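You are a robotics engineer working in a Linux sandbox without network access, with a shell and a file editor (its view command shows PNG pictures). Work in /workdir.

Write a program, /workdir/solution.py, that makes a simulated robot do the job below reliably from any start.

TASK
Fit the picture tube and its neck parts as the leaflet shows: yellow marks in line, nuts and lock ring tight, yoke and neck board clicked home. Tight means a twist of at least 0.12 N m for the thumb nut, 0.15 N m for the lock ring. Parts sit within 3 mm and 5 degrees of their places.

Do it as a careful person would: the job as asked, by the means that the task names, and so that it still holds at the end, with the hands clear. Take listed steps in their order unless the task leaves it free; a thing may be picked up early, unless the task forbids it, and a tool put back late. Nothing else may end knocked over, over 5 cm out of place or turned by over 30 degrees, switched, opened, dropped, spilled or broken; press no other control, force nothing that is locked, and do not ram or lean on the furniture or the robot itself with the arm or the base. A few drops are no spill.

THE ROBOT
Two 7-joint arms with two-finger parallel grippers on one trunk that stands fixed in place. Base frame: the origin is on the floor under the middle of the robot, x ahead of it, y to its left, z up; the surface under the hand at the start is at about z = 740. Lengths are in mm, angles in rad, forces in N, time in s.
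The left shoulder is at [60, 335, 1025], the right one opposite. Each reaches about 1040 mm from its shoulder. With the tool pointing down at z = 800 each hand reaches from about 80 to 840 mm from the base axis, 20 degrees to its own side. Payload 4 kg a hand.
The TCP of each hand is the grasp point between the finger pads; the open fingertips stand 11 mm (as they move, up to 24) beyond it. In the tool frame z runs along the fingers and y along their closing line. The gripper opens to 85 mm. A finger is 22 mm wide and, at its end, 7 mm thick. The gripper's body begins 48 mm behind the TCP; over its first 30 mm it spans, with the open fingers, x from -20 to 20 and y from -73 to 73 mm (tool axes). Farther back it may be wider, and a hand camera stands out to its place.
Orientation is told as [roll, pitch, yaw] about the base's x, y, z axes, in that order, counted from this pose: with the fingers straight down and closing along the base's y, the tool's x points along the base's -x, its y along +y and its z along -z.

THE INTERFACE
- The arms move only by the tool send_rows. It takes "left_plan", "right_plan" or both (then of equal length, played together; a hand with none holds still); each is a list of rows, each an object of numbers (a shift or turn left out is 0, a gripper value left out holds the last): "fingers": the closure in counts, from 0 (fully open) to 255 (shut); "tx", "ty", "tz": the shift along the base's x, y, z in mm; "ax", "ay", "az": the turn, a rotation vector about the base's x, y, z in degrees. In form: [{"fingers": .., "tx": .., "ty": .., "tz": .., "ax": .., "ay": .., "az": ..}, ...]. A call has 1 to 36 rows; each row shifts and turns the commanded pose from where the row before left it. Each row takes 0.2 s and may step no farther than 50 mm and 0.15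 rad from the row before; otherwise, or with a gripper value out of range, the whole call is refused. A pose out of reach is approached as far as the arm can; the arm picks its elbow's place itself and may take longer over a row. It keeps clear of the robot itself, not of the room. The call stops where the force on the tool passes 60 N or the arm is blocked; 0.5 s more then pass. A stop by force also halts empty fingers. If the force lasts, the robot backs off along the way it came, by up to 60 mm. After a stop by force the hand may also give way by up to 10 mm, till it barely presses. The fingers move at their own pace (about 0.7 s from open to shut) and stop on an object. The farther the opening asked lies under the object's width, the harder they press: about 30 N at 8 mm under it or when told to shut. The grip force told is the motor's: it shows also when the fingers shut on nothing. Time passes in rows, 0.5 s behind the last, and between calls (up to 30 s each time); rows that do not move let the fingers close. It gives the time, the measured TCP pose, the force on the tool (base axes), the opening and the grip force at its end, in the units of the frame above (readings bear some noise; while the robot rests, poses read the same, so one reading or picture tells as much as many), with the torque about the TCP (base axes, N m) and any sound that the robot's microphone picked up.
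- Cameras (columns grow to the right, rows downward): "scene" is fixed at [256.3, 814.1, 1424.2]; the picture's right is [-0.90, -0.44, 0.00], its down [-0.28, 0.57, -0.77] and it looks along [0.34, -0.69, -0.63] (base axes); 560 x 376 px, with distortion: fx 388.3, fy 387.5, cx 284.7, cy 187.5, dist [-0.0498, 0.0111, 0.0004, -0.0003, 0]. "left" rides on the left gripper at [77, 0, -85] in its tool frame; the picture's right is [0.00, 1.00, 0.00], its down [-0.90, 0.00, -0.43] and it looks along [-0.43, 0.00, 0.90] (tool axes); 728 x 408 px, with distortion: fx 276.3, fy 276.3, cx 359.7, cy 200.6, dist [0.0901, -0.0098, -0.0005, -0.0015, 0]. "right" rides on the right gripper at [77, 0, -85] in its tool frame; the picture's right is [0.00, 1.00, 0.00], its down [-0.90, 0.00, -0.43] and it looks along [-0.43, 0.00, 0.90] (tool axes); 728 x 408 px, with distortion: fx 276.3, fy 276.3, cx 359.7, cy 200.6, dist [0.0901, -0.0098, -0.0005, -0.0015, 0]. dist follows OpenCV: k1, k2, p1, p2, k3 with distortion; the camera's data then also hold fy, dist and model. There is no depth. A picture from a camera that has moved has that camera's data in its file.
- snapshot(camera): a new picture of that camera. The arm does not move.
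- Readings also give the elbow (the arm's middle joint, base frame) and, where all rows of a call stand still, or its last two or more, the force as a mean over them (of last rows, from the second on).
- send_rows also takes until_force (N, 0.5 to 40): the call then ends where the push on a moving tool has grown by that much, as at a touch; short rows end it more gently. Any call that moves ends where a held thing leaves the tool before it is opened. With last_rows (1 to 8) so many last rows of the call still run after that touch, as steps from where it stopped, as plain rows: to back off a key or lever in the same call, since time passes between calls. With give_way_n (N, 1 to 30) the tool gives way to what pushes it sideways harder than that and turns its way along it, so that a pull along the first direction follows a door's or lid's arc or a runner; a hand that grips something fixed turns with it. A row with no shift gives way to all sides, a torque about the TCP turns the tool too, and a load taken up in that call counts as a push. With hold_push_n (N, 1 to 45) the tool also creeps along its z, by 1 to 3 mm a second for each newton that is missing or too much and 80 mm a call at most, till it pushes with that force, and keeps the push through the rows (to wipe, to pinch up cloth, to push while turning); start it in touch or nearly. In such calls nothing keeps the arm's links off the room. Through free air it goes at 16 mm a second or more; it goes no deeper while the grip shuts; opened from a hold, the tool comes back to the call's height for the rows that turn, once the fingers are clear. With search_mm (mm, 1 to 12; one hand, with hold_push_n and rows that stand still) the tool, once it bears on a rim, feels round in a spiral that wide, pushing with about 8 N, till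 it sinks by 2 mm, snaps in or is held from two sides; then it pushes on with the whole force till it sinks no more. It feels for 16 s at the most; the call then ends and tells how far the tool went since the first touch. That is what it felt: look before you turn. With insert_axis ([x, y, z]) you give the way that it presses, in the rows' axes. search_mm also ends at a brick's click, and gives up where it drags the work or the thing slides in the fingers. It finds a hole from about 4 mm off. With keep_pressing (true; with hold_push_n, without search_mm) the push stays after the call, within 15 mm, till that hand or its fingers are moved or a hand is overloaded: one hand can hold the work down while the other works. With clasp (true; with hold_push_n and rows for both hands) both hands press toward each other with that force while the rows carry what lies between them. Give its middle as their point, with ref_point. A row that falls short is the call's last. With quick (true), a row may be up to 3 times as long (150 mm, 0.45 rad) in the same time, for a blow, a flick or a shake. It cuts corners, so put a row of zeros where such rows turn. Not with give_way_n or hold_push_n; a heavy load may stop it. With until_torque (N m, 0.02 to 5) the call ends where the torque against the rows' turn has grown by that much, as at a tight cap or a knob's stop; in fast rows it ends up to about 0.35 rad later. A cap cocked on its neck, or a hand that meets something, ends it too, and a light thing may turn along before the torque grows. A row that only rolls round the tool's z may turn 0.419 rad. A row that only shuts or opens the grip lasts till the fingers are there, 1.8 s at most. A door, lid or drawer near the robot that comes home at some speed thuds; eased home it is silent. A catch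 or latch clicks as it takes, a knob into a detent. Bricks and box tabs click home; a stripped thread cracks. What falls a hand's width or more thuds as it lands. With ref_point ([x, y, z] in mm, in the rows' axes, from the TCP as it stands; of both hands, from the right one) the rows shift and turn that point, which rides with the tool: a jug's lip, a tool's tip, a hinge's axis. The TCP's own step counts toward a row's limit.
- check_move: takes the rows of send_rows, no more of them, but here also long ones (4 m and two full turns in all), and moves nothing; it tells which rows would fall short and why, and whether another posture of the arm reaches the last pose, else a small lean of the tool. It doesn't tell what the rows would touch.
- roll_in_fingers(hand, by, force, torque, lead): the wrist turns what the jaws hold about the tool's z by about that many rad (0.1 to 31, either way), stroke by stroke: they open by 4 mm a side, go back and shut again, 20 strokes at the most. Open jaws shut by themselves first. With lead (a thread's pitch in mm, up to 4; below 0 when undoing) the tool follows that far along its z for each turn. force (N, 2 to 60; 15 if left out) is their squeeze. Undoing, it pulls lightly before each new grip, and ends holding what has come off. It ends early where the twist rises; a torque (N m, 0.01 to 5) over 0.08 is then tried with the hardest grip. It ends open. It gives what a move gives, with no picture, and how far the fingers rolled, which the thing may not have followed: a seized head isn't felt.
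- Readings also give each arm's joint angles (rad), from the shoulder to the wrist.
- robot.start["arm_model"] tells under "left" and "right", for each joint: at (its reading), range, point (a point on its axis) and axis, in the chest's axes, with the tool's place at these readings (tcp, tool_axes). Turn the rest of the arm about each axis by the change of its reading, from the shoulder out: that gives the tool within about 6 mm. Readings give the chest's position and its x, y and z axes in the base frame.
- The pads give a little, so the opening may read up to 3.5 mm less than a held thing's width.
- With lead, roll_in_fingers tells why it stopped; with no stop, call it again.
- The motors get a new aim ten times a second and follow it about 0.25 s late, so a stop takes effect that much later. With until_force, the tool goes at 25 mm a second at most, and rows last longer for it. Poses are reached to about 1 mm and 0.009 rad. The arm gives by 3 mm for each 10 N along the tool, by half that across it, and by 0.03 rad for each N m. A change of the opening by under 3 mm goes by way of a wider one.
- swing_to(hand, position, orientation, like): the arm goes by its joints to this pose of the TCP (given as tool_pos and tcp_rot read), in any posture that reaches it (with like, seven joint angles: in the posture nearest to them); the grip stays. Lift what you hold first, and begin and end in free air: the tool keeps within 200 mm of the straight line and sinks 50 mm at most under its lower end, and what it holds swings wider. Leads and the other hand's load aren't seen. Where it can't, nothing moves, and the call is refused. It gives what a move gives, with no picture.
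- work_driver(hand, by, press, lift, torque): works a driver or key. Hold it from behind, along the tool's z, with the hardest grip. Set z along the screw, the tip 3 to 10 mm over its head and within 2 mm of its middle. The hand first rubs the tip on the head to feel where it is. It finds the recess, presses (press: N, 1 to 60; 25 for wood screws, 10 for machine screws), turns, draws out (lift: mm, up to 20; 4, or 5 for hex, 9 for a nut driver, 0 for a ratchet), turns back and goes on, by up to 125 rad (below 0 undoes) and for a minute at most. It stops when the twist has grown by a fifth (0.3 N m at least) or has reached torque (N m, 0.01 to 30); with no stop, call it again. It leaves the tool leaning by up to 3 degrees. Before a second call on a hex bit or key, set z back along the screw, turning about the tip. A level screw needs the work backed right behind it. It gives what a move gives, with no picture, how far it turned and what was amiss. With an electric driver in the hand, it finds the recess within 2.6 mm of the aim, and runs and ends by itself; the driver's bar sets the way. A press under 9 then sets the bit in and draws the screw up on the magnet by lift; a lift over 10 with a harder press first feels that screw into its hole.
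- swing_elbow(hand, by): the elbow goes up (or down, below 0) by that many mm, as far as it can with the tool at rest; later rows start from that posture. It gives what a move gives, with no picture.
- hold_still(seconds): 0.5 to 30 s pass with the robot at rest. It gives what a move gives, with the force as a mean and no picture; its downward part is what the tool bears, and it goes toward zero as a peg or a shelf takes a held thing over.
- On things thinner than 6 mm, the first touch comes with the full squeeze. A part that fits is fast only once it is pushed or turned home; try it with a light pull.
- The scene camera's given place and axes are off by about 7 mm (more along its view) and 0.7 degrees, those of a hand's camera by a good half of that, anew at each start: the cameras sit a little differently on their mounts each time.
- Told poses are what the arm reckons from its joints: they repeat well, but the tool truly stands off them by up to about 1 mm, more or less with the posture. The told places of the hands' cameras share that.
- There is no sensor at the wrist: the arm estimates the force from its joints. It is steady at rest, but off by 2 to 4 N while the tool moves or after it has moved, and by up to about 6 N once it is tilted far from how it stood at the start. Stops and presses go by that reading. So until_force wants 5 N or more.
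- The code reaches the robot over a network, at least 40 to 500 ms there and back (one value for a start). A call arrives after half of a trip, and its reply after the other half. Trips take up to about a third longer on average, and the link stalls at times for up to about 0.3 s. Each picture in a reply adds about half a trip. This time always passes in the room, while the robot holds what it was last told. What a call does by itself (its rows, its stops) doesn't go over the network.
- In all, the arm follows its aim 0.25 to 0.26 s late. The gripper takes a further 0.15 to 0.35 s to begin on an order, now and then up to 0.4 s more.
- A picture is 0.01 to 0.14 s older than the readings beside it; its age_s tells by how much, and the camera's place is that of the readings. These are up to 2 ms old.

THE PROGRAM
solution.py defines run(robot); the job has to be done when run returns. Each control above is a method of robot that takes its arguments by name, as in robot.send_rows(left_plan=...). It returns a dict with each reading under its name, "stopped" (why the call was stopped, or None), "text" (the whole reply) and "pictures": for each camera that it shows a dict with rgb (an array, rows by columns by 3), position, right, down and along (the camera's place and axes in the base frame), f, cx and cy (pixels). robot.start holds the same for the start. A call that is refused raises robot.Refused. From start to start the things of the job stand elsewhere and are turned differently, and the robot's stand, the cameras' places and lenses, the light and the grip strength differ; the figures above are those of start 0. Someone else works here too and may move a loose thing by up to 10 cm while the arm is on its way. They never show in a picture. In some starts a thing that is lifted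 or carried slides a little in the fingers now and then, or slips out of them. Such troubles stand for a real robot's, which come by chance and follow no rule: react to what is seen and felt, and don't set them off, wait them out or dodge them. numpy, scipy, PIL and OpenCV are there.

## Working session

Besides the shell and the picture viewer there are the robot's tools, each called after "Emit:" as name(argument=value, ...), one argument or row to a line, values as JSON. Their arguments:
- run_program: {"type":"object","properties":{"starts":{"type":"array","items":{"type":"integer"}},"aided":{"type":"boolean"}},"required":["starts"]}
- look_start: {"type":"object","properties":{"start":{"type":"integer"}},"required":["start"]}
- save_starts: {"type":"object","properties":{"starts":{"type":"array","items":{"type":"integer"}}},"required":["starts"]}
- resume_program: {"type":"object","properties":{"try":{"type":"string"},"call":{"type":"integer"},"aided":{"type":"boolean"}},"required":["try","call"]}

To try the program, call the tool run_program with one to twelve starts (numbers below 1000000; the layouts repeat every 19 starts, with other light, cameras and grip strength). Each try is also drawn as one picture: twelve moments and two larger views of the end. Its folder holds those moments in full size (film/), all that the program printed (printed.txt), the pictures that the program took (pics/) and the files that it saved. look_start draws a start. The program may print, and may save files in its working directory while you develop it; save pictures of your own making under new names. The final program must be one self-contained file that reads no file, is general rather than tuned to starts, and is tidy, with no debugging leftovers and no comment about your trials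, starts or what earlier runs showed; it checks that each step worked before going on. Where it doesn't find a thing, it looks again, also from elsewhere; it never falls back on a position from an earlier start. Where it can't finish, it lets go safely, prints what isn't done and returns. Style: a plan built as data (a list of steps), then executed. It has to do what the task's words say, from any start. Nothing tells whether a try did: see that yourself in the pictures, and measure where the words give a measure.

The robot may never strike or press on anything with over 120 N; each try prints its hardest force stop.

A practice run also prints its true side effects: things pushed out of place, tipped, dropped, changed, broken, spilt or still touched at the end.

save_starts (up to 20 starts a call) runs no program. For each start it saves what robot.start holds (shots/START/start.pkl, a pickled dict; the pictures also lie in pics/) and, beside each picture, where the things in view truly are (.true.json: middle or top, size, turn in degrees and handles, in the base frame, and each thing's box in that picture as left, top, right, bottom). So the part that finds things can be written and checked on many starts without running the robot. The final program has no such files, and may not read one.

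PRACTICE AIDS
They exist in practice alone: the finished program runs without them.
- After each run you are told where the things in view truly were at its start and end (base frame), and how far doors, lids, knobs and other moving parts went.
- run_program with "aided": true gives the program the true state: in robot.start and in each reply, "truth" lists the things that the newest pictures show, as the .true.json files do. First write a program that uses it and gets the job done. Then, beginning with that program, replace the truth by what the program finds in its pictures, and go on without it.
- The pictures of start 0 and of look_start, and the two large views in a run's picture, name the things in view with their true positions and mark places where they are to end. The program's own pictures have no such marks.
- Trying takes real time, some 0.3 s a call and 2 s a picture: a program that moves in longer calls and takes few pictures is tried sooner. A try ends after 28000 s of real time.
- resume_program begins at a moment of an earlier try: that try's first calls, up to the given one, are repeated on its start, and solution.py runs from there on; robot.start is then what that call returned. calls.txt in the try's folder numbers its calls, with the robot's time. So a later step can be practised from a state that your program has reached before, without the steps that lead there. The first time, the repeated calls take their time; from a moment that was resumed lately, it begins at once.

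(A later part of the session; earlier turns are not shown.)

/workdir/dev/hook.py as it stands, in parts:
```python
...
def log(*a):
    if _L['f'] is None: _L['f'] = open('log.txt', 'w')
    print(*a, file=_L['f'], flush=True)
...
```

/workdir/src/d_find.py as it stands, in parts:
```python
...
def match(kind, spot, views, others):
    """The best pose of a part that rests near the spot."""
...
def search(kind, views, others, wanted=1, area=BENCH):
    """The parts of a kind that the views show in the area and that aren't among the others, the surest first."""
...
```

```bash
cd /workdir; awk '/STEP purple ring 1/,/STEP white ring 1/' runs/020_start63/log.txt | cut -c1-250
```

```text
STEP purple ring 1 fit_part #289 t763
   choose right direct=True lean 0 heading 220>228 strain 0.58 0.00 cpu0.3
   #290 767.7 send_ r n16 [ -33.7 -171.6 -161.    -0.5    0.7   86.4] f74  -> [ 391.  -305.9  862. ] [ -0.1  -0.2 -95.3] F[-0.4  1.3  0.1] T[0.03, 0.04, 0.08] g60.0/0 q[ -8  21 -15 122   9  38  71]  
   sight @291 purple ring [ 390.3 -306.   760.3] y80.3 t0.0 | err [-0.7  0.   2.3] dy0 truetilt 0 foot 756.0 moved [0.4 0.3] 0.91(c0.96 e0.90) 0.89(c0.96 e0.85) cpu0.5
   choose right direct=True lean 0 heading 220>228 strain 0.58 0.00 cpu0.3
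   #292 770.9 send_ r n8 [ -1.5  -4.4 -67.7   0.2  -0.2 -40.4] f86  -> [ 389.2 -309.8  793.8] [  -0.3   -0.3 -135.7] F[ 2.5  2.  -0.1] T[-0.01, 0.29, 0.11] g56.0/0 q[  0  30  -4 127   5  24  36]  
   sight @293 purple ring [ 390.  -307.   757.2] y79.8 t0.0 | err [-1.  -1.  -0.8] dy-0 truetilt 0 foot 756.0 moved [3.3 0.5] 0.90(c0.96 e0.87) 0.85(c0.96 e0.77) cpu0.4
   grasp
   #294 772.4 send_ r n1 [ 0.  -1.5 -2.6 -0.  -0.4 -0.5]  -> [ 389.4 -311.2  791.5] [   0.4    0.2 -136.3] F[ 1.9  2.6 -0.2] T[-0.19, 0.24, 0.05] g56.0/0 q[  1  30  -3 128   5  22  36]  
   #295 773.6 send_ r n3 [ -0.3  -0.1 -13.8   0.    0.    0. ] {'until_force': 8} -> [ 388.5 -310.9  777. ] [   0.4    0.1 -136.2] F[2.6 0.9 1.2] T[-0.14, 0.24, 0.04] g56.0/0 q[  1  32  -3 129   5  19  36]  
   #296 775.5 send_ r n1 [0 0 0 0 0 0] f157  -> [ 389.4 -311.2  777.3] [   0.4    0.2 -136.2] F[1.7 0.3 0.6] T[-0.05, 0.11, 0.07] g41.6/33 q[  1  32  -3 128   5  19  36]  
   #297 777.0 send_ r n4 [ 0.  0. 25.  0.  0. -0.]  -> [ 389.4 -311.3  802.6] [   0.4    0.2 -136.2] F[ 0.9  0.3 -1.7] T[0.09, 0.08, 0.08] g41.6/34 q[  1  28  -4 127   5  25  36]  
   put
   #298 780.5 send_ r n14 [ 36.3 177.  161.9  -0.    0.   33.5]  -> [ 425.8 -134.3  964.9] [   0.4    0.4 -102.8] F[1.5 1.9 0.6] T[-0.2, 0.17, 0.13] g41.6/34 q[ 14  20 -18  99   7  61  42]  
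   check_held @299 purple ring [ 425.  -130.4  945.2] y113.6 t0.4 | err [-0.  -1.4 -0.8] dy-0 truetilt 0 foot 944.0 change [ 0.8 -0.   0.4] [-0.5  0.1  0.3] 0.96(c0.97 e0.97) cpu0.1
   check_work @299 tube [ 426.1 -134.8  838.4] y93.3 t0.1 | err [ 0.1 -0.8 -0.6] dy0 truetilt 0 foot 746.0 change [ 0.4 -0.2  0.2] [0.1 0.1 0. ] e0.83 n378 cpu0.1
   #300 783.1 send_ r n8 [ -0.5  -0.3 -37.4  -0.    0.   -0. ] {'until_force': 7} -> [ 424.4 -134.4  926.4] [   0.4    0.4 -102.8] F[2.6 1.7 0.2] T[0.06, 0.31, 0.11] g41.6/33 q[ 15  23 -18 103   8  55  41]  
   check_held @301 purple ring [ 423.4 -130.6  906.7] y113.9 t0.7 | err [-0.6 -1.6 -0.3] dy-0 truetilt 0 foot 905.0 change [-0.1 -0.   0.1] [-0.2  0.2  0.3] 0.95(c0.96 e0.96) cpu0.1
   check_work @301 tube [ 425.9 -134.7  838.6] y93.3 t0.1 | err [-0.1 -0.7 -0.4] dy0 truetilt 0 foot 746.0 change [-0.2  0.2  0.2] [-0.1  0.   0. ] e0.83 n347 cpu0.1
   #302 784.4 send_ r n1 [ 0.8 -0.2  1.2  0.6 -0.2 -0.5]  -> [ 425.6 -134.6  928. ] [   0.5    0.9 -103.4] F[ 2.3  1.4 -0.8] T[0.08, 0.3, 0.16] g41.6/33 q[ 15  22 -18 103   8  55  41]  
   #303 785.2 send_ r n1 [-0.4  0.  -0.4 -0.   0.  -0. ]  -> [ 425.6 -134.6  927.9] [   0.5    0.9 -103.4] F[ 2.3  1.6 -0.8] T[0.06, 0.33, 0.13] g41.6/33 q[ 15  22 -18 103   8  55  41]  
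   #304 788.5 send_ r n13 [  0.    0.  -48.8  -0.    0.   -0. ] {'until_force': 6} -> [ 425.6 -135.   884.7] [   0.5    0.9 -103.4] F[0.2 2.6 1. ] T[-0.17, 0.1, -0.12] g40.8/31 q[ 16  26 -17 107  10  47  40] STOP stopped in row 13 (right hand): the f
   #305 789.8 send_ r n1 [0 0 0 0 0 0] f86  -> [ 425.6 -135.   884.7] [   0.5    0.9 -103.4] F[0.3 2.5 0.3] T[-0.17, 0.12, -0.07] g56.0/0 q[ 16  26 -17 107  10  47  40]  
   #306 791.2 send_ r n4 [ 0.   0.  80.3 -0.   0.  -0. ]  -> [ 425.2 -134.5  965.3] [   0.5    0.9 -103.4] F[ 0.8  1.5 -1.1] T[-0.14, 0.05, -0.04] g56.0/0 q[ 14  20 -18 100   7  61  42]  
   check_work @307 tube [ 426.2 -134.6  838.5] y93.3 t0.1 | err [ 0.2 -0.6 -0.5] dy0 truetilt 0 foot 746.0 change [ 0.3 -0.  -0. ] [ 0.1  0.  -0.1] e0.73 n356 cpu0.1
   check_seated @307 purple ring [ 424.5 -130.6  864.4] y113.3 t0.1 | err [ 0.5 -1.6  0.4] dy-10 truetilt 0 foot 862.0 0.78(c0.91 e0.71) 0.65(c0.79 e0.66) 0.94(c0.98 e0.91) off [ 0.7 10.9] turned 10.9 cpu0.3
   straighten
   #308 793.2 send_ r n4 [  0.2  -0.3 -69.2   0.2   0.1  11. ] f86  -> [ 424.7 -134.9  895.5] [  0.3   0.8 -92.2] F[1.1 1.5 0.3] T[-0.21, 0.22, 0.07] g56.0/0 q[ 13  26 -19 106  10  50  50]  
   #309 794.0 send_ r n1 [ 0.8  0.2  0.6 -0.   0.   0. ]  -> [ 426.1 -134.4  896.6] [  0.4   0.9 -92.3] F[ 0.4  1.2 -0.5] T[-0.09, 0.07, 0.07] g56.0/0 q[ 13  26 -19 106  10  50  50]  
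   #310 794.9 send_ r n1 [-0.6 -0.3 -0.5 -0.   0.   0. ]  -> [ 425.6 -134.8  895.5] [  0.4   0.9 -92.3] F[ 0.5  1.2 -0.2] T[0.02, 0.13, 0.16] g56.0/0 q[ 13  26 -19 106  10  49  50]  
   #311 795.7 send_ r n1 [-0.1  0.1  0.6 -0.   0.   0. ]  -> [ 425.6 -134.6  896.9] [  0.4   0.9 -92.3] F[ 0.3  1.  -0.6] T[0.1, 0.19, 0.15] g56.0/0 q[ 13  25 -20 106  10  50  50]  
   #312 796.9 send_ r n3 [ -0.1  -0.1 -11.8  -0.    0.    0. ] {'until_force': 7} -> [ 425.1 -134.9  884.3] [  0.3   0.9 -92.3] F[1.5 1.5 0.4] T[-0.12, 0.31, 0.22] g56.0/0 q[ 14  27 -19 107  11  47  50]  
   #313 798.9 send_ r n1 [0 0 0 0 0 0] f157  -> [ 425.  -134.9  884.4] [  0.3   0.9 -92.3] F[1.3 1.1 0.3] T[-0.05, 0.23, 0.15] g41.6/34 q[ 14  27 -19 107  11  47  50]  
   #314 800.4 send_ r n4 [ -0.    0.3   0.   -0.    0.  -10.9]  -> [ 425.3 -134.8  884.4] [   0.2    0.8 -103.2] F[1.6 1.  0.5] T[-0.11, 0.18, 0.07] g41.6/34 q[ 16  26 -16 107   9  47  40]  
   #315 801.6 send_ r n1 [0 0 0 0 0 0] f86  -> [ 425.3 -134.8  884.4] [   0.3    0.8 -103.1] F[1.6 1.3 0.6] T[-0.13, 0.22, 0.07] g56.4/0 q[ 16  26 -16 107   9  47  40]  
   #316 803.0 send_ r n4 [ 0.   0.  80.3 -0.   0.  -0. ]  -> [ 425.3 -134.6  965.6] [   0.4    0.9 -103.2] F[ 1.7  1.4 -1.3] T[-0.07, 0.29, 0.11] g56.4/0 q[ 14  20 -18  99   6  61  43]  
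   check_work @317 tube [ 426.3 -134.7  838.6] y93.3 t0.1 | err [ 0.3 -0.7 -0.4] dy0 truetilt 0 foot 746.0 change [ 0.  -0.1  0. ] [ 0.  0. -0.] e0.73 n356 cpu0.1
   check_seated @317 purple ring [ 424.6 -130.6  864.5] y113.3 t0.1 | err [-0.4 -1.6  0.5] dy0 truetilt 0 foot 862.0 0.96(c0.99 e0.94) 0.71(c0.83 e0.70) 0.75(c0.88 e0.70) off [0.6 9.7] turned 0.3 cpu0.3
STEP purple ring 2 fit_part #317 t803
   choose right direct=True lean 0 heading 53>289 strain 0.43 0.00 cpu0.3
   #318 809.6 send_ r n26 [  23.6 -270.3 -104.2    0.1    1.8 -167.1] f74  -> [ 448.8 -406.2  861. ] [ 0.  -0.1 89.6] F[ 1.5  1.  -0.3] T[0.11, 0.2, 0.07] g60.4/0 q[  3  27  19 112 -12  43 -67]  
   sight @319 purple ring [ 448.7 -404.8  758.2] y-100.3 t0.0 | err [-0.3 -0.8  0.2] dy-0 truetilt 0 foot 756.0 moved [1.2 0.6] 0.88(c0.94 e0.86) 0.88(c0.94 e0.87) cpu0.4
   choose right direct=True lean 0 heading 53>289 strain 0.42 0.00 cpu0.2
   #320 813.1 send_ r n9 [  0.7   5.8 -68.8  -0.1   0.  -45.9] f86  -> [ 449.2 -400.6  792.3] [-0.1  0.2 43.6] F[ 0.5  1.6 -0.2] T[-0.13, 0.01, 0.0] g56.4/0 q[   8   36   27  116  -28   34 -100]  
   sight @321 purple ring [ 448.7 -405.   758. ] y-100.2 t0.0 | err [-0.3 -1.  -0. ] dy-0 truetilt 0 foot 756.0 moved [0.3 0.1] 0.93(c0.97 e0.90) 0.92(c0.97 e0.90) cpu0.3
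   grasp
   #322 814.9 send_ r n3 [  0.3   0.  -13.9   0.   -0.    0. ] {'until_force': 8} -> [ 449.5 -399.9  778. ] [-0.1  0.2 43.6] F[2.2 2.  0.2] T[-0.11, 0.35, 0.13] g56.4/0 q[  8  38  25 116 -29  32 -98]  
   #323 816.3 send_ r n1 [0 0 0 0 0 0] f157  -> [ 449.6 -399.9  778.3] [-0.1  0.2 43.6] F[2.3 1.8 0.1] T[-0.1, 0.44, 0.19] g41.6/27 q[  8  38  25 116 -29  32 -98]  
   #324 817.8 send_ r n4 [ 0.  0. 25.  0. -0.  0.]  -> [ 449.5 -399.9  803.8] [-0.1  0.2 43.7] F[ 2.6  1.9 -1.7] T[-0.29, 0.46, -0.06] g41.6/27 q[  10   35   28  116  -27   36 -100]  
   put
   #325 825.7 send_ r n36 [-18.2 214.7 176.3   1.    0.6 221.7]  -> [ 432.2 -183.8  980. ] [ -0.1  -0.2 -94.8] F[ 1.1  0.  -1.2] T[0.28, 0.13, 0.12] g40.8/32 q[ 13  17 -11 100   4  64  60]  
   #326 828.1 send_ r n8 [ -4.3  50.1 -15.    0.3   0.   51.7]  -> [ 427.2 -133.8  964.5] [ -0.2   0.1 -43.1] F[1.1 1.4 1.2] T[-0.22, 0.08, -0.1] g40.8/32 q[ 13  21 -21  98   8  63 101]  
   check_held @327 purple ring [ 422.9 -134.   943.8] y174.7 t0.4 | err [-0.1 -1.  -0.2] dy-8 truetilt 0 foot 942.0 change [ 0.6 -0.9 -0.4] [-0.3 -0.2  1.7] 0.81(c0.88 e0.84) cpu0.1
   check_work @327 tube [ 425.9 -134.9  838.4] y93.4 t0.1 | err [-0.1 -0.9 -0.6] dy0 truetilt 0 foot 746.0 change [-0.4 -0.3 -0.2] [ 0.  -0.   0.1] e0.65 n297 cpu0.1
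   #328 829.4 send_ r n1 [-1.  -0.8  0.8  0.4  0.3 -1.4]  -> [ 426.  -134.7  965.4] [  0.    0.8 -44.2] F[1.9 0.7 0.1] T[0.07, 0.16, -0.15] g40.8/32 q[ 12  21 -21  98   7  63 101]  
   #329 831.6 send_ r n8 [  0.1   0.1 -36.9  -0.   -0.   -0. ] {'until_force': 7} -> [ 426.4 -134.7  928.1] [ -0.1   0.8 -44.1] F[2.9 0.9 1.2] T[0.03, 0.34, 0.2] g40.8/32 q[ 12  24 -20 102   9  56 100]  
   check_held @330 purple ring [ 422.1 -134.7  907.5] y173.4 t0.4 | err [ 0.1 -0.7 -0.5] dy-9 truetilt 1 foot 906.0 change [ 0.1 -0.1  0.1] [ 0.1  0.1 -0.3] 0.80(c0.88 e0.81) cpu0.1
   check_work @330 tube [ 426.2 -135.   838.4] y93.4 t0.2 | err [ 0.2 -1.  -0.6] dy0 truetilt 0 foot 746.0 change [0.3 0.1 0.1] [-0.1  0.  -0. ] e0.70 n306 cpu0.1
   #331 835.2 send_ r n12 [  0.    0.  -44.2  -0.   -0.    0. ] {'until_force': 6} -> [ 426.3 -134.6  888.8] [  0.    0.8 -44.1] F[1.6 2.3 1.7] T[-0.28, 0.25, 0.11] g40.8/31 q[ 13  27 -20 105  11  50  98] STOP stopped in row 12 (right hand): the forc
   #332 836.4 send_ r n1 [0 0 0 0 0 0] f86  -> [ 426.3 -134.6  888.8] [ -0.1   0.8 -44.2] F[1.7 2.3 0.9] T[-0.29, 0.23, 0.12] g56.8/0 q[ 13  27 -20 105  11  50  98]  
   #333 837.9 send_ r n4 [ 0.   0.  76.3 -0.  -0.   0. ]  -> [ 425.8 -134.9  965.5] [  0.    0.8 -44.2] F[ 0.9  1.6 -1.6] T[-0.17, 0.08, -0.12] g56.8/0 q[ 11  21 -22  98   8  63 100]  
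   check_work @334 tube [ 426.  -134.7  838.4] y93.3 t0.2 | err [ 0.  -0.7 -0.6] dy0 truetilt 0 foot 746.0 change [-0.1  0.3 -0. ] [ 0.   0.  -0.1] e0.64 n297 cpu0.1
   check_seated @334 purple ring [ 421.7 -134.1  868.3] y173.3 t0.2 | err [-0.3 -0.1  0.3] dy-9 truetilt 0 foot 866.0 0.64(c0.84 e0.51) 0.55(c0.76 e0.45) 0.80(c0.92 e0.74) off [ 0.4 10.8] turned 10.8 cpu0.3
   straighten
   #335 839.8 send_ r n4 [  0.1   0.8 -64.6  -0.4  -0.1  10.8] f86  -> [ 425.8 -133.8  900.8] [ -0.4   0.7 -33.5] F[ 2.3  0.7 -0.3] T[-0.06, 0.24, 0.26] g56.8/0 q[ 11  27 -23 104  12  53 107]  
   #336 841.1 send_ r n3 [  0.2  -0.2 -10.9  -0.   -0.    0. ] {'until_force': 7} -> [ 426.7 -134.1  889.7] [ -0.4   0.7 -33.6] F[ 1.4  1.3 -0.3] T[-0.11, 0.12, 0.1] g56.8/0 q[ 12  28 -23 105  13  51 106]  
   #337 842.9 send_ r n1 [0 0 0 0 0 0] f157  -> [ 426.6 -134.   890. ] [ -0.4   0.7 -33.6] F[1.4 1.2 0.3] T[-0.12, 0.09, 0.07] g41.6/33 q[ 12  28 -23 105  13  51 106]  
   #338 844.4 send_ r n4 [  0.1  -0.1  -0.   -0.   -0.  -10.8]  -> [ 426.6 -134.5  890.2] [ -0.4   0.4 -44.2] F[ 1.3  2.1 -0.8] T[-0.1, 0.22, 0.02] g41.6/33 q[ 14  27 -20 105  11  50  97]  
   #339 845.6 send_ r n1 [0 0 0 0 0 0] f86  -> [ 426.6 -134.5  890.1] [ -0.4   0.4 -44.2] F[ 1.3  2.  -0.5] T[-0.13, 0.16, 0.07] g56.4/0 q[ 14  27 -20 105  11  50  97]  
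   #340 847.0 send_ r n4 [ 0.   0.  76.3  0.  -0.  -0. ]  -> [ 426.8 -134.3  966.2] [ -0.3   0.4 -44.2] F[ 2.2  0.8 -1.3] T[0.11, 0.37, 0.08] g56.4/0 q[ 12  21 -22  98   8  63 100]  
   check_work @341 tube [ 426.  -134.7  838.4] y93.3 t0.1 | err [-0.  -0.7 -0.6] dy0 truetilt 0 foot 746.0 change [-0.1 -0.  -0. ] [ 0.  -0.1  0. ] e0.64 n305 cpu0.1
   check_seated @341 purple ring [ 421.6 -134.2  868.3] y173.3 t0.1 | err [-0.4 -1.2  0.3] dy1 truetilt 0 foot 866.0 0.80(c0.94 e0.70) 0.58(c0.80 e0.46) 0.59(c0.79 e0.49) off [ 0.6 11. ] turned 0.5 cpu0.3
STEP white ring 1 fit_part #341 t847
```

```bash
cd /workdir; grep -v '^   #' runs/020_start39/log.txt | cut -c1-200 | grep -E 'STEP|SETBACK|seated|NOTSEEN|set_down|seek|straighten|slide'
```

```text
STEP tube fit_part #30 t55
   check_seated @49 tube [738.6  10.9 837.9] y67.9 t0.0 | err [-0.4 -1.1 -1.1] dy-0 truetilt 0 foot 746.0 0.80(c0.91 e0.75) off [0.7 0.2] turned 0.0 cpu0.2
STEP nut 1 fit_part #49 t107
   check_seated @68 nut [708.8 109.9 781.9] y8.0 t0.2 | err [-0.2 -0.1 -0.1] dy-0 truetilt 0 foot 773.0 0.94(c0.95 e0.96) off [0.2 0.5] turned -0.0 cpu0.2
STEP nut 2 fit_part #68 t133
   check_seated @88 nut [768.  -84.8 781.6] y-21.9 t0.1 | err [-0.   1.2 -0.4] dy0 truetilt 0 foot 773.0 0.91(c0.95 e0.92) off [0.2 0.1] turned 0.0 cpu0.2
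STEP nut 3 fit_part #88 t167
   check_seated @108 nut [827.7  61.3 782. ] y83.1 t0.1 | err [-0.3 -1.7 -0. ] dy-0 truetilt 0 foot 773.0 0.99(c0.99 e1.00) off [0.2 0.1] turned 0.0 cpu0.2
STEP nut 4 fit_part #108 t200
   check_seated @128 nut [649.4 -36.9 782.2] y-21.9 t0.1 | err [0.4 1.1 0.2] dy0 truetilt 0 foot 773.0 0.94(c0.96 e0.96) off [0.2 0.3] turned -0.0 cpu0.2
STEP front within reach draw_near #128 t233
   set_down
   slide
STEP nut 1 tighten #155 t279
   check_seated @158 nut [604.  135.7 781.9] y7.3 t0.0 | err [-1.  -1.3 -0.1] dy-0 truetilt 0 foot 773.0 0.97(c0.97 e1.00) off [0.1 0.3] turned -0.0 cpu0.2
   check_seated @189 nut [603.3 135.8 777. ] y7.6 t0.1 | err [ 0.3 -1.2 -0. ] dy-0 truetilt 0 foot 768.0 0.97(c0.99 e0.97) off [0.3 0.3] turned -0.0 cpu0.2
STEP nut 2 tighten #189 t399
   check_seated @192 nut [660.5 -58.9 781.6] y-22.3 t0.1 | err [-0.5  1.1 -0.4] dy0 truetilt 0 foot 773.0 0.96(c0.98 e0.96) off [0.1 0.4] turned 0.0 cpu0.2
   check_seated @223 nut [661.  -58.5 776.3] y-22.3 t0.2 | err [ 0.   1.5 -0.7] dy0 truetilt 0 foot 768.0 0.93(c0.96 e0.93) off [0.4 0.2] turned 0.0 cpu0.2
STEP nut 3 tighten #223 t520
   check_seated @227 nut [721.5  87.1 781.5] y82.8 t0.1 | err [-0.5 -0.9 -0.5] dy-0 truetilt 0 foot 773.0 0.97(c0.99 e0.96) off [0.3 0.4] turned -0.0 cpu0.2
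   check_seated @254 nut [721.7  86.5 776.8] y82.6 t0.1 | err [-0.3 -1.5 -0.2] dy-0 truetilt 0 foot 768.0 0.93(c0.94 e0.97) off [0.3 0.4] turned -0.0 cpu0.2
STEP nut 4 tighten #254 t655
   check_seated @256 nut [543.1 -12.  782.2] y-22.5 t0.1 | err [ 0.1 -1.   0.2] dy0 truetilt 0 foot 773.0 0.96(c0.98 e0.96) off [0.2 0.5] turned 0.0 cpu0.2
   check_seated @289 nut [543.  -12.3 777.1] y-22.4 t0.1 | err [-0.  -0.3  0.1] dy0 truetilt 0 foot 768.0 0.95(c0.96 e0.98) off [0.2 0.4] turned 0.0 cpu0.2
STEP yoke fit_part #289 t774
   check_seated @309 yoke [633.3  38.4 862.8] y67.7 t0.1 | err [-0.7  0.4 -0.2] dy1 truetilt 0 foot 826.0 0.79(c0.84 e0.89) off [0.4 0.9] turned -0.0 cpu0.2
STEP purple ring 1 fit_part #309 t816
   check_seated @328 purple ring [633.4  43.1 864.5] y87.7 t0.0 | err [-0.6  1.1  0.5] dy-0 truetilt 0 foot 862.0 0.97(c0.99 e0.96) 0.73(c0.86 e0.70) 0.72(c0.86 e0.67) off [ 0.3 12.1] turned 1.0 cpu0.
STEP purple ring 2 fit_part #328 t846
   check_seated @350 purple ring [629.5  40.7 868.2] y147.7 t0.1 | err [-0.5  0.7  0.2] dy-0 truetilt 0 foot 866.0 0.80(c0.92 e0.73) 0.63(c0.81 e0.56) 0.65(c0.83 e0.56) off [ 0.6 12.2] turned 0.8 cpu0
STEP white ring 1 fit_part #350 t882
   check_seated @370 white ring [629.5  36.4 872.1] y-152.3 t0.1 | err [0.5 0.4 0.1] dy-1 truetilt 0 foot 870.0 0.91(c0.97 e0.87) 0.76(c0.86 e0.77) 0.74(c0.85 e0.74) off [ 0.9 13.9] turned 0.8 cpu0.3
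STEP white ring 2 fit_part #370 t916
   check_seated @389 white ring [633.2  34.1 875.9] y-92.3 t0.1 | err [-0.8  1.1 -0.1] dy-0 truetilt 0 foot 874.0 0.87(c0.93 e0.87) 0.68(c0.83 e0.63) 0.73(c0.85 e0.73) off [ 0.7 11.6] turned 1.1 cpu0.
STEP green ring 1 fit_part #389 t949
   check_seated @407 green ring [637.2  36.1 880.2] y-32.3 t0.1 | err [0.2 1.1 0.2] dy-0 truetilt 0 foot 878.0 0.93(c0.97 e0.90) 0.70(c0.84 e0.68) 0.70(c0.84 e0.66) off [ 0.1 11.9] turned 0.1 cpu0.3
STEP green ring 2 fit_part #407 t981
   check_seated @429 green ring [637.4  40.8 884.2] y27.8 t0.1 | err [-0.6  0.8  0.2] dy-0 truetilt 0 foot 882.0 0.90(c0.97 e0.86) 0.68(c0.82 e0.64) 0.70(c0.86 e0.62) off [ 0.6 10.6] turned 0.4 cpu0.3
STEP lock ring fit_part #429 t1012
   check_seated @451 lock ring [633.5  38.8 895.2] y-22.3 t0.0 | err [-0.5  0.8  0.2] dy0 truetilt 0 foot 889.0 0.81(c0.93 e0.75) off [0.7 1.5] turned 0.0 cpu0.2
STEP lock ring tighten #451 t1044
   check_seated @453 lock ring [633.1  38.8 895. ] y-22.3 t0.2 | err [-0.9  0.8 -0. ] dy0 truetilt 0 foot 889.0 0.75(c0.92 e0.64) off [1.1 1.2] turned -0.0 cpu0.2
   check_seated @470 lock ring [633.7  38.6 892.3] y-22.3 t0.0 | err [-0.3  0.6  0.3] dy0 truetilt 0 foot 886.0 0.89(c0.97 e0.82) off [0.7 0.5] turned -0.0 cpu0.3
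STEP neck board fit_part #470 t1105
   check_seated @491 neck board [633.4  36.3 935.8] y67.6 t0.1 | err [-0.6 -1.7 -0.2] dy-0 truetilt 0 foot 922.0 0.77(c0.86 e0.79) off [1.3 0.8] turned 0.0 cpu0.2
```

```bash
cd /workdir; cat > /tmp/facet.py <<'E'
import re,glob,sys
rows=[]
for f in sorted(glob.glob('runs/*/log.txt')):
    L=open(f).read().split('\n')
    last=None
    for i,l in enumerate(L):
        m=re.match(r'\s+sight @\d+ ([a-z ]+) \[.*?\] y(-?[\d.]+) t([\d.]+)',l)
        if m: last=(m[1],float(m[2]),float(m[3]))
        if l.strip()=='grasp' and last:
            gaps=[];yaw=None
            for k in L[i+1:i+40]:
                if k.startswith('STEP'): break
                m=re.search(r'-> \[.*?\] \[\s*(-?[\d.]+)\s+(-?[\d.]+)\s+(-?[\d.]+)\s*\] .* g([\d.]+)/(\d+)',k)
                if m and int(m[5])>10:
                    if yaw is None: yaw=float(m[3]); lean=max(abs(float(m[1])),abs(float(m[2])))
                    gaps.append(float(m[4]))
                elif m and gaps: break
            if gaps: rows.append((last[0].split()[-1] if 'lock' not in last[0] else 'lock',round((yaw-last[1])%180,1),round(lean),gaps[0],gaps[-1],f[5:16]))
for kind in ('ring','yoke','tube'):
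    print(kind)
    for r in sorted(r for r in rows if r[0]==kind): print('  ',r[1:], 'mod22.5 %.1f'%(r[1]%22.5), 'mod30 %.1f'%(r[1]%30))
E
python3 /tmp/facet.py
```

```text
ring
   (12.0, 15, 40.8, 40.8, '020_start39') mod22.5 12.0 mod30 12.0
   (24.2, 8, 41.6, 41.6, '020_start39') mod22.5 1.7 mod30 24.2
   (35.9, 0, 41.6, 41.6, '020_start63') mod22.5 13.4 mod30 5.9
   (36.0, 8, 41.6, 41.6, '020_start63') mod22.5 13.5 mod30 6.0
   (36.5, 0, 41.6, 41.6, '019_start44') mod22.5 14.0 mod30 6.5
   (143.7, 8, 41.6, 40.4, '020_start63') mod22.5 8.7 mod30 23.7
   (143.8, 0, 41.6, 40.8, '020_start63') mod22.5 8.8 mod30 23.8
   (143.8, 0, 41.6, 41.6, '019_start44') mod22.5 8.8 mod30 23.8
   (144.0, 0, 41.6, 40.8, '020_start63') mod22.5 9.0 mod30 24.0
   (144.0, 8, 41.6, 41.6, '019_start44') mod22.5 9.0 mod30 24.0
   (144.1, 8, 41.6, 41.6, '020_start39') mod22.5 9.1 mod30 24.1
   (144.3, 0, 41.6, 41.6, '019_start44') mod22.5 9.3 mod30 24.3
   (144.5, 8, 41.6, 41.6, '020_start39') mod22.5 9.5 mod30 24.5
   (167.6, 8, 40.8, 40.8, '020_start39') mod22.5 10.1 mod30 17.6
   (167.9, 8, 40.8, 40.8, '020_start39') mod22.5 10.4 mod30 17.9
   (168.3, 0, 40.8, 40.8, '020_start63') mod22.5 10.8 mod30 18.3
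yoke
   (89.6, 0, 27.6, 27.2, '020_start63') mod22.5 22.1 mod30 29.6
   (90.0, 0, 27.6, 27.6, '019_start44') mod22.5 0.0 mod30 0.0
   (119.7, 16, 27.6, 27.6, '020_start39') mod22.5 7.2 mod30 29.7
tube
   (90.3, 16, 22.3, 22.3, '019_start20') mod22.5 0.3 mod30 0.3
   (90.4, 16, 22.4, 22.4, '020_start39') mod22.5 0.4 mod30 0.4
   (134.7, 0, 22.4, 22.4, '020_start63') mod22.5 22.2 mod30 14.7
   (135.0, 0, 22.4, 22.4, '019_start44') mod22.5 0.0 mod30 15.0
```

```bash
cd /workdir; awk '/STEP yoke/,/STEP purple ring 1/' runs/020_start63/log.txt | cut -c1-230 | sed 's/q\[.*\]//' ; awk '/STEP lock ring fit/,/STEP neck/' runs/020_start63/log.txt | grep -o 'az.*\|g[0-9.]*/[0-9]*' | tr '\n' ' '
```

```text
STEP yoke fit_part #265 t720
   choose right direct=True lean 0 heading 258>154 strain 0.00 0.00 cpu0.3
   #266 725.6 send_ l n23 [102.3 715.8 248.5   0.   -0.  -74.6]  -> [ 469.   500.1 1079.5] [ 0.   0.4 92.3] F[-0.7 -1.6  0.2] T[0.17, -0.22, 0.03] g34.0/0   
   #267 729.2 swing l n0 [0 0 0 0 0 0]  -> [ 469.8  499.8 1080.5] [ 0.2  0.2 92.4] F[-0.8  0.3 -1.2] T[-0.08, -0.01, -0.09] g34.0/0   
   #268 732.3 send_ r n12 [ 152.   288.1 -166.8    0.     0.2  -15.8] f74  -> [ 621.3 -210.5  913.6] [  -0.2   -0.1 -107.5] F[ 1.9  1.3 -0.4] T[-0.02, 0.25, 0.18] g60.0/0   
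   sight @269 yoke [ 621.5 -210.5  776.8] y-179.3 t0.0 | err [-0.5 -1.5 -0.2] dy1 truetilt 0 foot 740.0 moved [0.3 0.1] 0.89(c0.92 e0.92) 0.89(c0.93 e0.93) cpu0.6
   choose right direct=True lean 0 heading 258>154 strain 0.00 0.00 cpu0.2
   #270 735.0 send_ r n5 [  0.2  -0.  -66.9   0.1  -0.2  18.2] f105  -> [ 622.1 -211.   846.6] [ -0.1   0.  -89.5] F[1.4 1.4 0.3] T[-0.05, 0.09, -0.01] g50.0/0   
   sight @271 yoke [ 672.8 -232.4  776.8] y-177.4 t0.0 | err [-0.2 -1.4 -0.2] dy-0 truetilt 0 foot 740.0 moved [55.8  1.9] 0.88(c0.91 e0.94) 0.72(c0.80 e0.81) 0.68(c0.77 e0.76) cpu0.4
   choose right direct=True lean 0 heading 263>154 strain 0.00 0.00 cpu0.2
   #272 736.8 send_ r n2 [ 50.7 -21.4   0.1   0.   -0.1   2.1] f105  -> [ 672.5 -232.7  846. ] [ -0.2   0.  -87.6] F[ 1.4  1.2 -0.4] T[-0.09, 0.22, 0.07] g50.0/0   
   sight @273 yoke [ 672.5 -232.1  776.8] y-177.2 t0.0 | err [-0.5 -1.1 -0.2] dy-0 truetilt 0 foot 740.0 moved [0.4 0.2] 0.86(c0.90 e0.91) 0.86(c0.90 e0.91) 0.74(c0.82 e0.81) cpu0.6
   grasp
   #274 738.4 send_ r n1 [ 0.1  0.6  0.7  0.  -0.  -0. ]  -> [ 672.6 -231.4  847.4] [  0.   -0.1 -87.7] F[ 1.8  1.1 -1.4] T[-0.12, 0.13, 0.03] g50.0/0   
   #275 739.3 send_ r n1 [-0.1 -0.6 -0.7  0.   0.  -0. ]  -> [ 672.3 -232.8  846.2] [  0.   -0.1 -87.7] F[1.5 1.2 0.1] T[-0.13, 0.09, 0.09] g50.0/0   
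   #276 740.1 send_ r n1 [0.2 0.8 0.5 0.  0.  0. ]  -> [ 672.4 -231.7  847. ] [  0.   -0.1 -87.7] F[ 1.4  1.  -0.1] T[-0.21, 0.08, 0.01] g50.0/0   
   #277 742.4 send_ r n8 [  0.1  -0.3 -37.2   0.    0.    0. ] {'until_force': 8} -> [ 672.6 -231.3  809. ] [  0.   -0.1 -87.7] F[ 1.  -0.3  0.1] T[0.17, 0.12, 0.24] g50.0/0   
   #278 743.2 send_ r n1 [-0.1 -0.7  0.8  0.   0.   0. ]  -> [ 672.1 -232.5  810.1] [  0.   -0.1 -87.7] F[ 0.7  0.4 -0.3] T[0.07, 0.05, 0.18] g50.0/0   
   #279 744.6 send_ r n1 [0 0 0 0 0 0] f255  -> [ 671.8 -232.5  810.1] [  0.   -0.1 -87.6] F[-0.4  0.1 -0.4] T[0.01, 0.07, 0.24] g27.6/33   
   #280 746.1 send_ r n4 [ 0.  0. 25.  0.  0.  0.]  -> [ 672.7 -231.9  835.5] [  0.   -0.1 -87.7] F[ 1.1  0.4 -2.9] T[0.12, 0.15, -0.14] g27.6/34   
   put
   #281 750.5 send_ r n19 [-247.9  100.1  185.3   -0.1   -0.2  -89.1]  -> [ 423.9 -133.2 1020.6] [   0.4    0.2 -176.6] F[ 2.2  0.2 -2.9] T[0.19, 0.34, 0.0] g27.2/34   
   check_held @282 yoke [ 425.5 -133.9  985.5] y98.3 t0.7 | err [-0.5 -0.9 -0.5] dy-1 truetilt 1 foot 949.0 change [ 0.6 -0.6 -1.8] [-0.1  0.7  4.5] 0.89(c0.92 e0.93) cpu0.1
   check_work @282 tube [ 425.6 -134.7  838.2] y93.3 t0.0 | err [-0.4 -0.7 -0.8] dy0 truetilt 0 foot 746.0 change [ 0.2 -2.5  0.3] [ 0.2  0.1 -0.3] e0.70 n172 cpu0.1
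   #283 751.8 send_ r n1 [-0.  -0.9  2.4  0.5 -0.4 -5.1]  -> [ 424.  -133.5 1022.4] [  0.    0.6 178.5] F[ 1.5  1.2 -3.6] T[-0.08, 0.3, 0.14] g27.2/34   
   #284 753.0 send_ r n3 [ -0.1  -0.5 -13.4   0.    0.    0. ] {'until_force': 7} -> [ 424.  -134.1 1009.7] [  0.    0.6 178.5] F[1.5 0.5 0.2] T[0.0, 0.1, 0.09] g27.2/34   
   check_held @285 yoke [ 425.3 -134.5  974. ] y93.5 t0.2 | err [-0.7 -0.5 -1. ] dy-0 truetilt 0 foot 938.0 change [-0.4  0.3 -0.6] [ 0.2 -0.2  0.1] 0.91(c0.93 e0.94) cpu0.1
   check_work @285 tube [ 425.6 -134.7  838.3] y93.2 t0.0 | err [-0.4 -0.7 -0.7] dy0 truetilt 0 foot 746.0 change [-0.   0.1  0.1] [ 0.  0. -0.] e0.66 n158 cpu0.1
   #286 760.2 send_ r n30 [   0.     0.  -116.1    0.     0.     0. ] {'until_force': 6} -> [ 424.3 -133.8  897.8] [  0.    0.6 178.6] F[ 0.9  1.8 -2.6] T[-0.05, -0.03, 0.12] g27.2/34  STOP stopped in
   #287 761.4 send_ r n1 [0 0 0 0 0 0] f105  -> [ 424.3 -133.8  897.9] [  0.    0.6 178.6] F[ 0.6  1.6 -0.1] T[-0.09, -0.03, 0.09] g50.0/0   
   #288 763.1 send_ r n5 [  0.   0. 125.   0.   0.   0.]  -> [ 424.3 -134.4 1023.4] [  0.    0.7 178.6] F[ 1.4  2.8 -1.9] T[-0.19, 0.12, 0.0] g50.0/0   
   check_work @289 tube [ 425.8 -134.7  838.2] y93.3 t0.0 | err [-0.2 -0.7 -0.8] dy0 truetilt 0 foot 746.0 change [ 0.2  0.  -0.1] [-0.  -0.   0.1] e0.70 n168 cpu0.1
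   check_seated @289 yoke [ 425.8 -134.7  862.8] y93.3 t0.0 | err [-0.2 -0.7 -0.2] dy-1 truetilt 0 foot 826.0 0.78(c0.91 e0.71) off [0.4 0.9] turned 0.0 cpu0.2
STEP purple ring 1 fit_part #289 t763
g60.4/0 g56.4/0 g56.4/0 g56.4/0 g39.6/34 g39.6/34 g39.6/34 g39.6/34 g39.6/34 g39.6/34 g39.6/34 g39.6/34 g39.6/34 g39.6/33 g56.8/0 g56.8/0 g56.8/0 g56.8/0 g56.8/0 g56.8/0 g56.8/0 g47.6/0 g39.2/33 g48.4/0 g38.8/33 g48.0/0 g38.8/34 g48.0/0 g38.8/34 g48.0/0 g38.8/34 g56.0/0 g56.0/0 
```

```bash
cd /workdir; for f in runs/*/log.txt; do echo $f $(grep -o 'g2[678]\.[0-9]/[1-9][0-9]' $f | cut -d/ -f1 | uniq -c | tr -s ' ' | tr '\n' ' ' | cut -c1-150); done; ls exp
```

```text
runs/016_start13/log.txt
runs/016_start3/log.txt
runs/016_start4/log.txt
runs/016_start7/log.txt
runs/017_start1/log.txt
runs/017_start13/log.txt
runs/017_start15/log.txt
runs/017_start16/log.txt
runs/017_start3/log.txt
runs/017_start4/log.txt
runs/017_start7/log.txt
runs/017_start9/log.txt
runs/018_start13/log.txt
runs/019_start20/log.txt
runs/019_start44/log.txt 9 g27.6
runs/020_start39/log.txt 7 g27.6
runs/020_start63/log.txt 2 g27.6 4 g27.2
common.py
e1.py
e2.py
e3.py
e4.py
e5.py
e6.py
e7.py
```

```bash
cd /workdir; grep -n -i -B12 -A4 'slipped' runs/019_start20/log.txt | cut -c1-330 | sed 's/q\[[^]]*\]//' | head -40; grep -c '^   grasp' runs/*/log.txt | tr '\n' ' '; echo; grep -l -i 'slipped\|left the' runs/*/log.txt runs/*/printed.txt; grep -h 'moved \[ *[1-9][0-9]' runs/*/log.txt | cut -c1-150
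```

```text
125-   #94 161.8 send_ r n17 [-293.8 -411.4  245.1  -10.5    7.9   65.1]  -> [ 470.9 -499.1 1079.2] [  0.   -0.4 -91.9] F[ 2.6 -1.2  0.2] T[0.1, 0.46, 0.12] g33.1/0   
126-   #95 166.3 send_ l n16 [  45.2 -486.3 -221.    -0.3   -0.   -47. ] f74  -> [515.5  15.2 859. ] [ 0.2  0.  44.8] F[ 0.8  0.5 -0.8] T[0.04, 0.17, -0.07] g60.0/0   
127-   sight @96 nut [515.5  15.2 749. ] y-0.0 t0.0 | err [-0.5  1.2  0. ] dy-0 truetilt 0 foot 740.0 moved [0.8 0. ] 0.93(c0.94 e0.98) 0.92(c0.93 e0.97) 0.62(c0.83 e0.49) 0.72(c0.78 e0.87) cpu0.6
128-   choose left direct=True lean 24 heading 112>195 strain 0.05 0.42 cpu0.1
129-   #97 169.6 send_ l n9 [ -0.    9.9 -64.1 -24.1   9.1  43.9] f154  -> [514.9  24.8 794.3] [-0.2 24.1 89.9] F[-0.2 -0.6 -1.2] T[-0.1, -0.03, 0.09] g33.9/0   
130-   sight @98 nut [515.2  15.1 749. ] y-0.0 t0.0 | err [-0.8  1.1  0. ] dy-0 truetilt 0 foot 740.0 moved [0.3 0. ] 0.96(c0.99 e0.94) 0.96(c0.98 e0.95) 0.92(c0.97 e0.90) 0.61(c0.79 e0.53) cpu0.4
131-   grasp
132-   #99 171.7 send_ l n5 [  0.3   0.2 -23.1   0.    0.   -0. ] {'until_force': 8} -> [515.6  24.8 770.9] [-0.1 24.1 89.9] F[-0.3  1.3 -0.2] T[-0.16, -0.06, 0.22] g33.9/0   
133-   #100 173.1 send_ l n1 [0 0 0 0 0 0] f255  -> [515.6  24.7 771.6] [-0.2 24.1 89.9] F[-0.7  0.6 -0.3] T[-0.32, -0.14, 0.12] g15.7/36   
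134-   #101 174.6 send_ l n4 [ 0.  0. 25.  0.  0.  0.]  -> [516.   24.9 796.6] [-0.2 24.1 89.9] F[-1.5 -0.2 -1.1] T[-0.02, -0.26, 0.07] g15.7/35   
135-   put
136-   #102 177.5 send_ l n22 [303.6  38.6  36.1   3.8  -4.3  82.7]  -> [567.6  31.5 953.7] [  1.   20.8 104.3] F[-0.1 -0.2 -1.3] T[0.01, -0.11, 0.12] g0.0/28  STOP stopped in row 10 (left hand): the held thing left the tool; the commanded  ['heard: thud']
137:   put SETBACK the nut slipped from the fingers @102  (np.float64(0.9407407407407408), 135)
138-   choose left direct=True lean 24 heading 109>195 strain 0.29 0.42 cpu0.1
139-   #103 180.2 send_ l n10 [-62.7 142.5 -95.7  22.   -3.6 -43.1] f74  -> [503.6 174.  857.2] [ 0.1 -0.1 59.9] F[-1.7  1.1 -0.1] T[-0.04, -0.22, 0.02] g60.0/0   
140-   sight @104 nut [505.  173.7 749. ] y-0.0 t0.0 | err [-1.   0.7  0. ] dy0 truetilt 0 foot 740.0 moved [0.3 0. ] 0.91(c0.92 e0.98) 0.91(c0.92 e0.98) 0.82(c0.89 e0.84) 0.62(c0.86 e0.45) cpu0.6
141-   choose left direct=True lean 24 heading 109>195 strain 0.29 0.42 cpu0.1
runs/016_start13/log.txt:2 runs/016_start3/log.txt:2 runs/016_start4/log.txt:2 runs/016_start7/log.txt:2 runs/017_start1/log.txt:5 runs/017_start13/log.txt:2 runs/017_start15/log.txt:2 runs/017_start16/log.txt:2 runs/017_start3/log.txt:2 runs/017_start4/log.txt:4 runs/017_start7/log.txt:6 runs/017_start9/log.txt:6 runs/018_start13/log.txt:0 runs/019_start20/log.txt:6 runs/019_start44/log.txt:10 runs/020_start39/log.txt:15 runs/020_start63/log.txt:14 
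runs/019_start20/log.txt
runs/019_start20/printed.txt
   sight @52 nut [ 404.7 -131.1  758.4] y-0.0 t0.0 | err [ 2.7 -0.1  9.4] dy0 truetilt 0 foot 740.0 moved [16.5  0. ] 0.42(c0.61 e0.35) 0.66(c0.82 e0.
   sight @54 nut [ 401.7 -128.4  749.1] y-0.0 t0.0 | err [-0.3  2.6  0.1] dy0 truetilt 0 foot 740.0 moved [10.2  0. ] 0.96(c0.98 e0.96) 0.95(c0.97 e0.
   sight @129 nut [475.3 -15.1 748.2] y40.1 t90.0 | err [0.3 0.9 1.2] dy0 truetilt 90 foot 737.0 moved [ 16.7 175. ] 0.72(c0.90 e0.60) 0.91(c0.94 e0.9
   sight @271 yoke [ 672.8 -232.4  776.8] y-177.4 t0.0 | err [-0.2 -1.4 -0.2] dy-0 truetilt 0 foot 740.0 moved [55.8  1.9] 0.88(c0.91 e0.94) 0.72(c0.8
```

```bash
cd /workdir; grep  'check_held' runs/*/log.txt | python3 -c "
import sys,re
import numpy as np
for l in sys.stdin:
    m=re.search(r'change \[(.*?)\] \[(.*?)\]',l)
    if not m: continue
    a=np.array(m[1].split(),float);b=np.array(m[2].split(),float)
    if np.abs(a).max()>1.6 or np.abs(b).max()>2.5: print(l[5:16],re.sub(r'\[ *\d{3}.*?\]','',l.split('check_held')[1],1)[:150].strip())
"
```

```text
016_start13 @63 nut  y0.4 t0.9 | err [-3.6  4.5 -6.9] dy0 truetilt 1 foot 786.0 change [-3.9  4.2 -6.3] [-0.1 -0.7 -0. ] 0.47(c0.63 e0.50) 0.53(c0.72 e0.46) cpu0
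016_start3/ @41 tube  y91.0 t0.4 | err [ 0.3  0.5 -1.7] dy0 truetilt 0 foot 789.0 change [ 1.5  2.7 -0.7] [ 0.2 -0.1  0. ] 0.80(c0.89 e0.79) cpu0.2
016_start3/ @61 nut  y-13.8 t14.1 | err [-2.7  3.9 -7. ] dy-0 truetilt 0 foot 802.0 change [-4.3  5.  -5. ] [9.9 9.9 0. ] 0.35(c0.48 e0.46) 0.71(c0.91 e0.56) cpu
016_start4/ @66 nut  y-44.0 t21.0 | err [-9.6  1.7 -7.6] dy-0 truetilt 1 foot 787.0 change [-11.3   3.4  -5.9] [ 5.3 20.4  0.1] 0.55(c0.71 e0.55) 0.67(c0.90 e0.4
016_start7/ @67 nut  y-35.6 t29.3 | err [-7.7  0.8 -2.4] dy-0 truetilt 0 foot 801.0 change [-10.8   1.2  -0.5] [ 3.4 28.9 -0.1] 0.37(c0.51 e0.46) 0.80(c0.93 e0.7
017_start16 @42 tube  y-14.8 t1.3 | err [  0.4   1.8 -10. ] dy-2 truetilt 4 foot 780.0 change [ 2.8  1.8 -7.2] [ 0.5 -1.5 -0.3] 0.49(c0.72 e0.38) 0.63(c0.89 e0.4
017_start16 @62 nut  y-14.2 t1.9 | err [-1.8  0.8 -2.7] dy0 truetilt 0 foot 799.0 change [-3.1 -0.  -2.5] [ 1.  -1.7  0. ] 0.64(c0.87 e0.47) 0.84(c0.94 e0.80) cp
017_start3/ @43 tube  y91.1 t0.3 | err [ 0.2  0.3 -1.5] dy0 truetilt 0 foot 788.0 change [ 2.   2.1 -0.1] [ 0.  -0.1  0. ] 0.78(c0.88 e0.78) cpu0.2
020_start63 @282 yoke  y98.3 t0.7 | err [-0.5 -0.9 -0.5] dy-1 truetilt 1 foot 949.0 change [ 0.6 -0.6 -1.8] [-0.1  0.7  4.5] 0.89(c0.92 e0.93) cpu0.1
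020_start63 @354 white ring  y-122.4 t0.1 | err [-0.4  1.  -1.1] dy-4 truetilt 0 foot 942.0 change [-1.6 -0.  -0.2] [ 0.  -0.3  4. ] 0.67(c0.77 e0.74) 0.67(c0.78
020_start63 @382 white ring  y-63.4 t0.7 | err [-0.4 -0.7 -0.2] dy4 truetilt 0 foot 942.0 change [-0.4 -0.2  0.3] [0.3 0.6 2.9] 0.68(c0.75 e0.82) 0.65(c0.77 e0.6
020_start63 @431 green ring  y52.4 t1.2 | err [-0.2 -1.9 -0.9] dy-1 truetilt 0 foot 942.0 change [ 0.1 -2.  -0.4] [-0.8 -0.1 -0.7] 0.98(c0.99 e0.97) cpu0.1
020_start63 @490 neck board  y93.1 t2.9 | err [ 0.2 -0.9  0.5] dy0 truetilt 2 foot 949.0 change [-0.4 -0.3 -1.8] [-0.1  3.1 -0. ] 0.69(c0.83 e0.66) 0.68(c0.84 e0<string>:8: DeprecationWarning: 'count' is passed as positional argument
```

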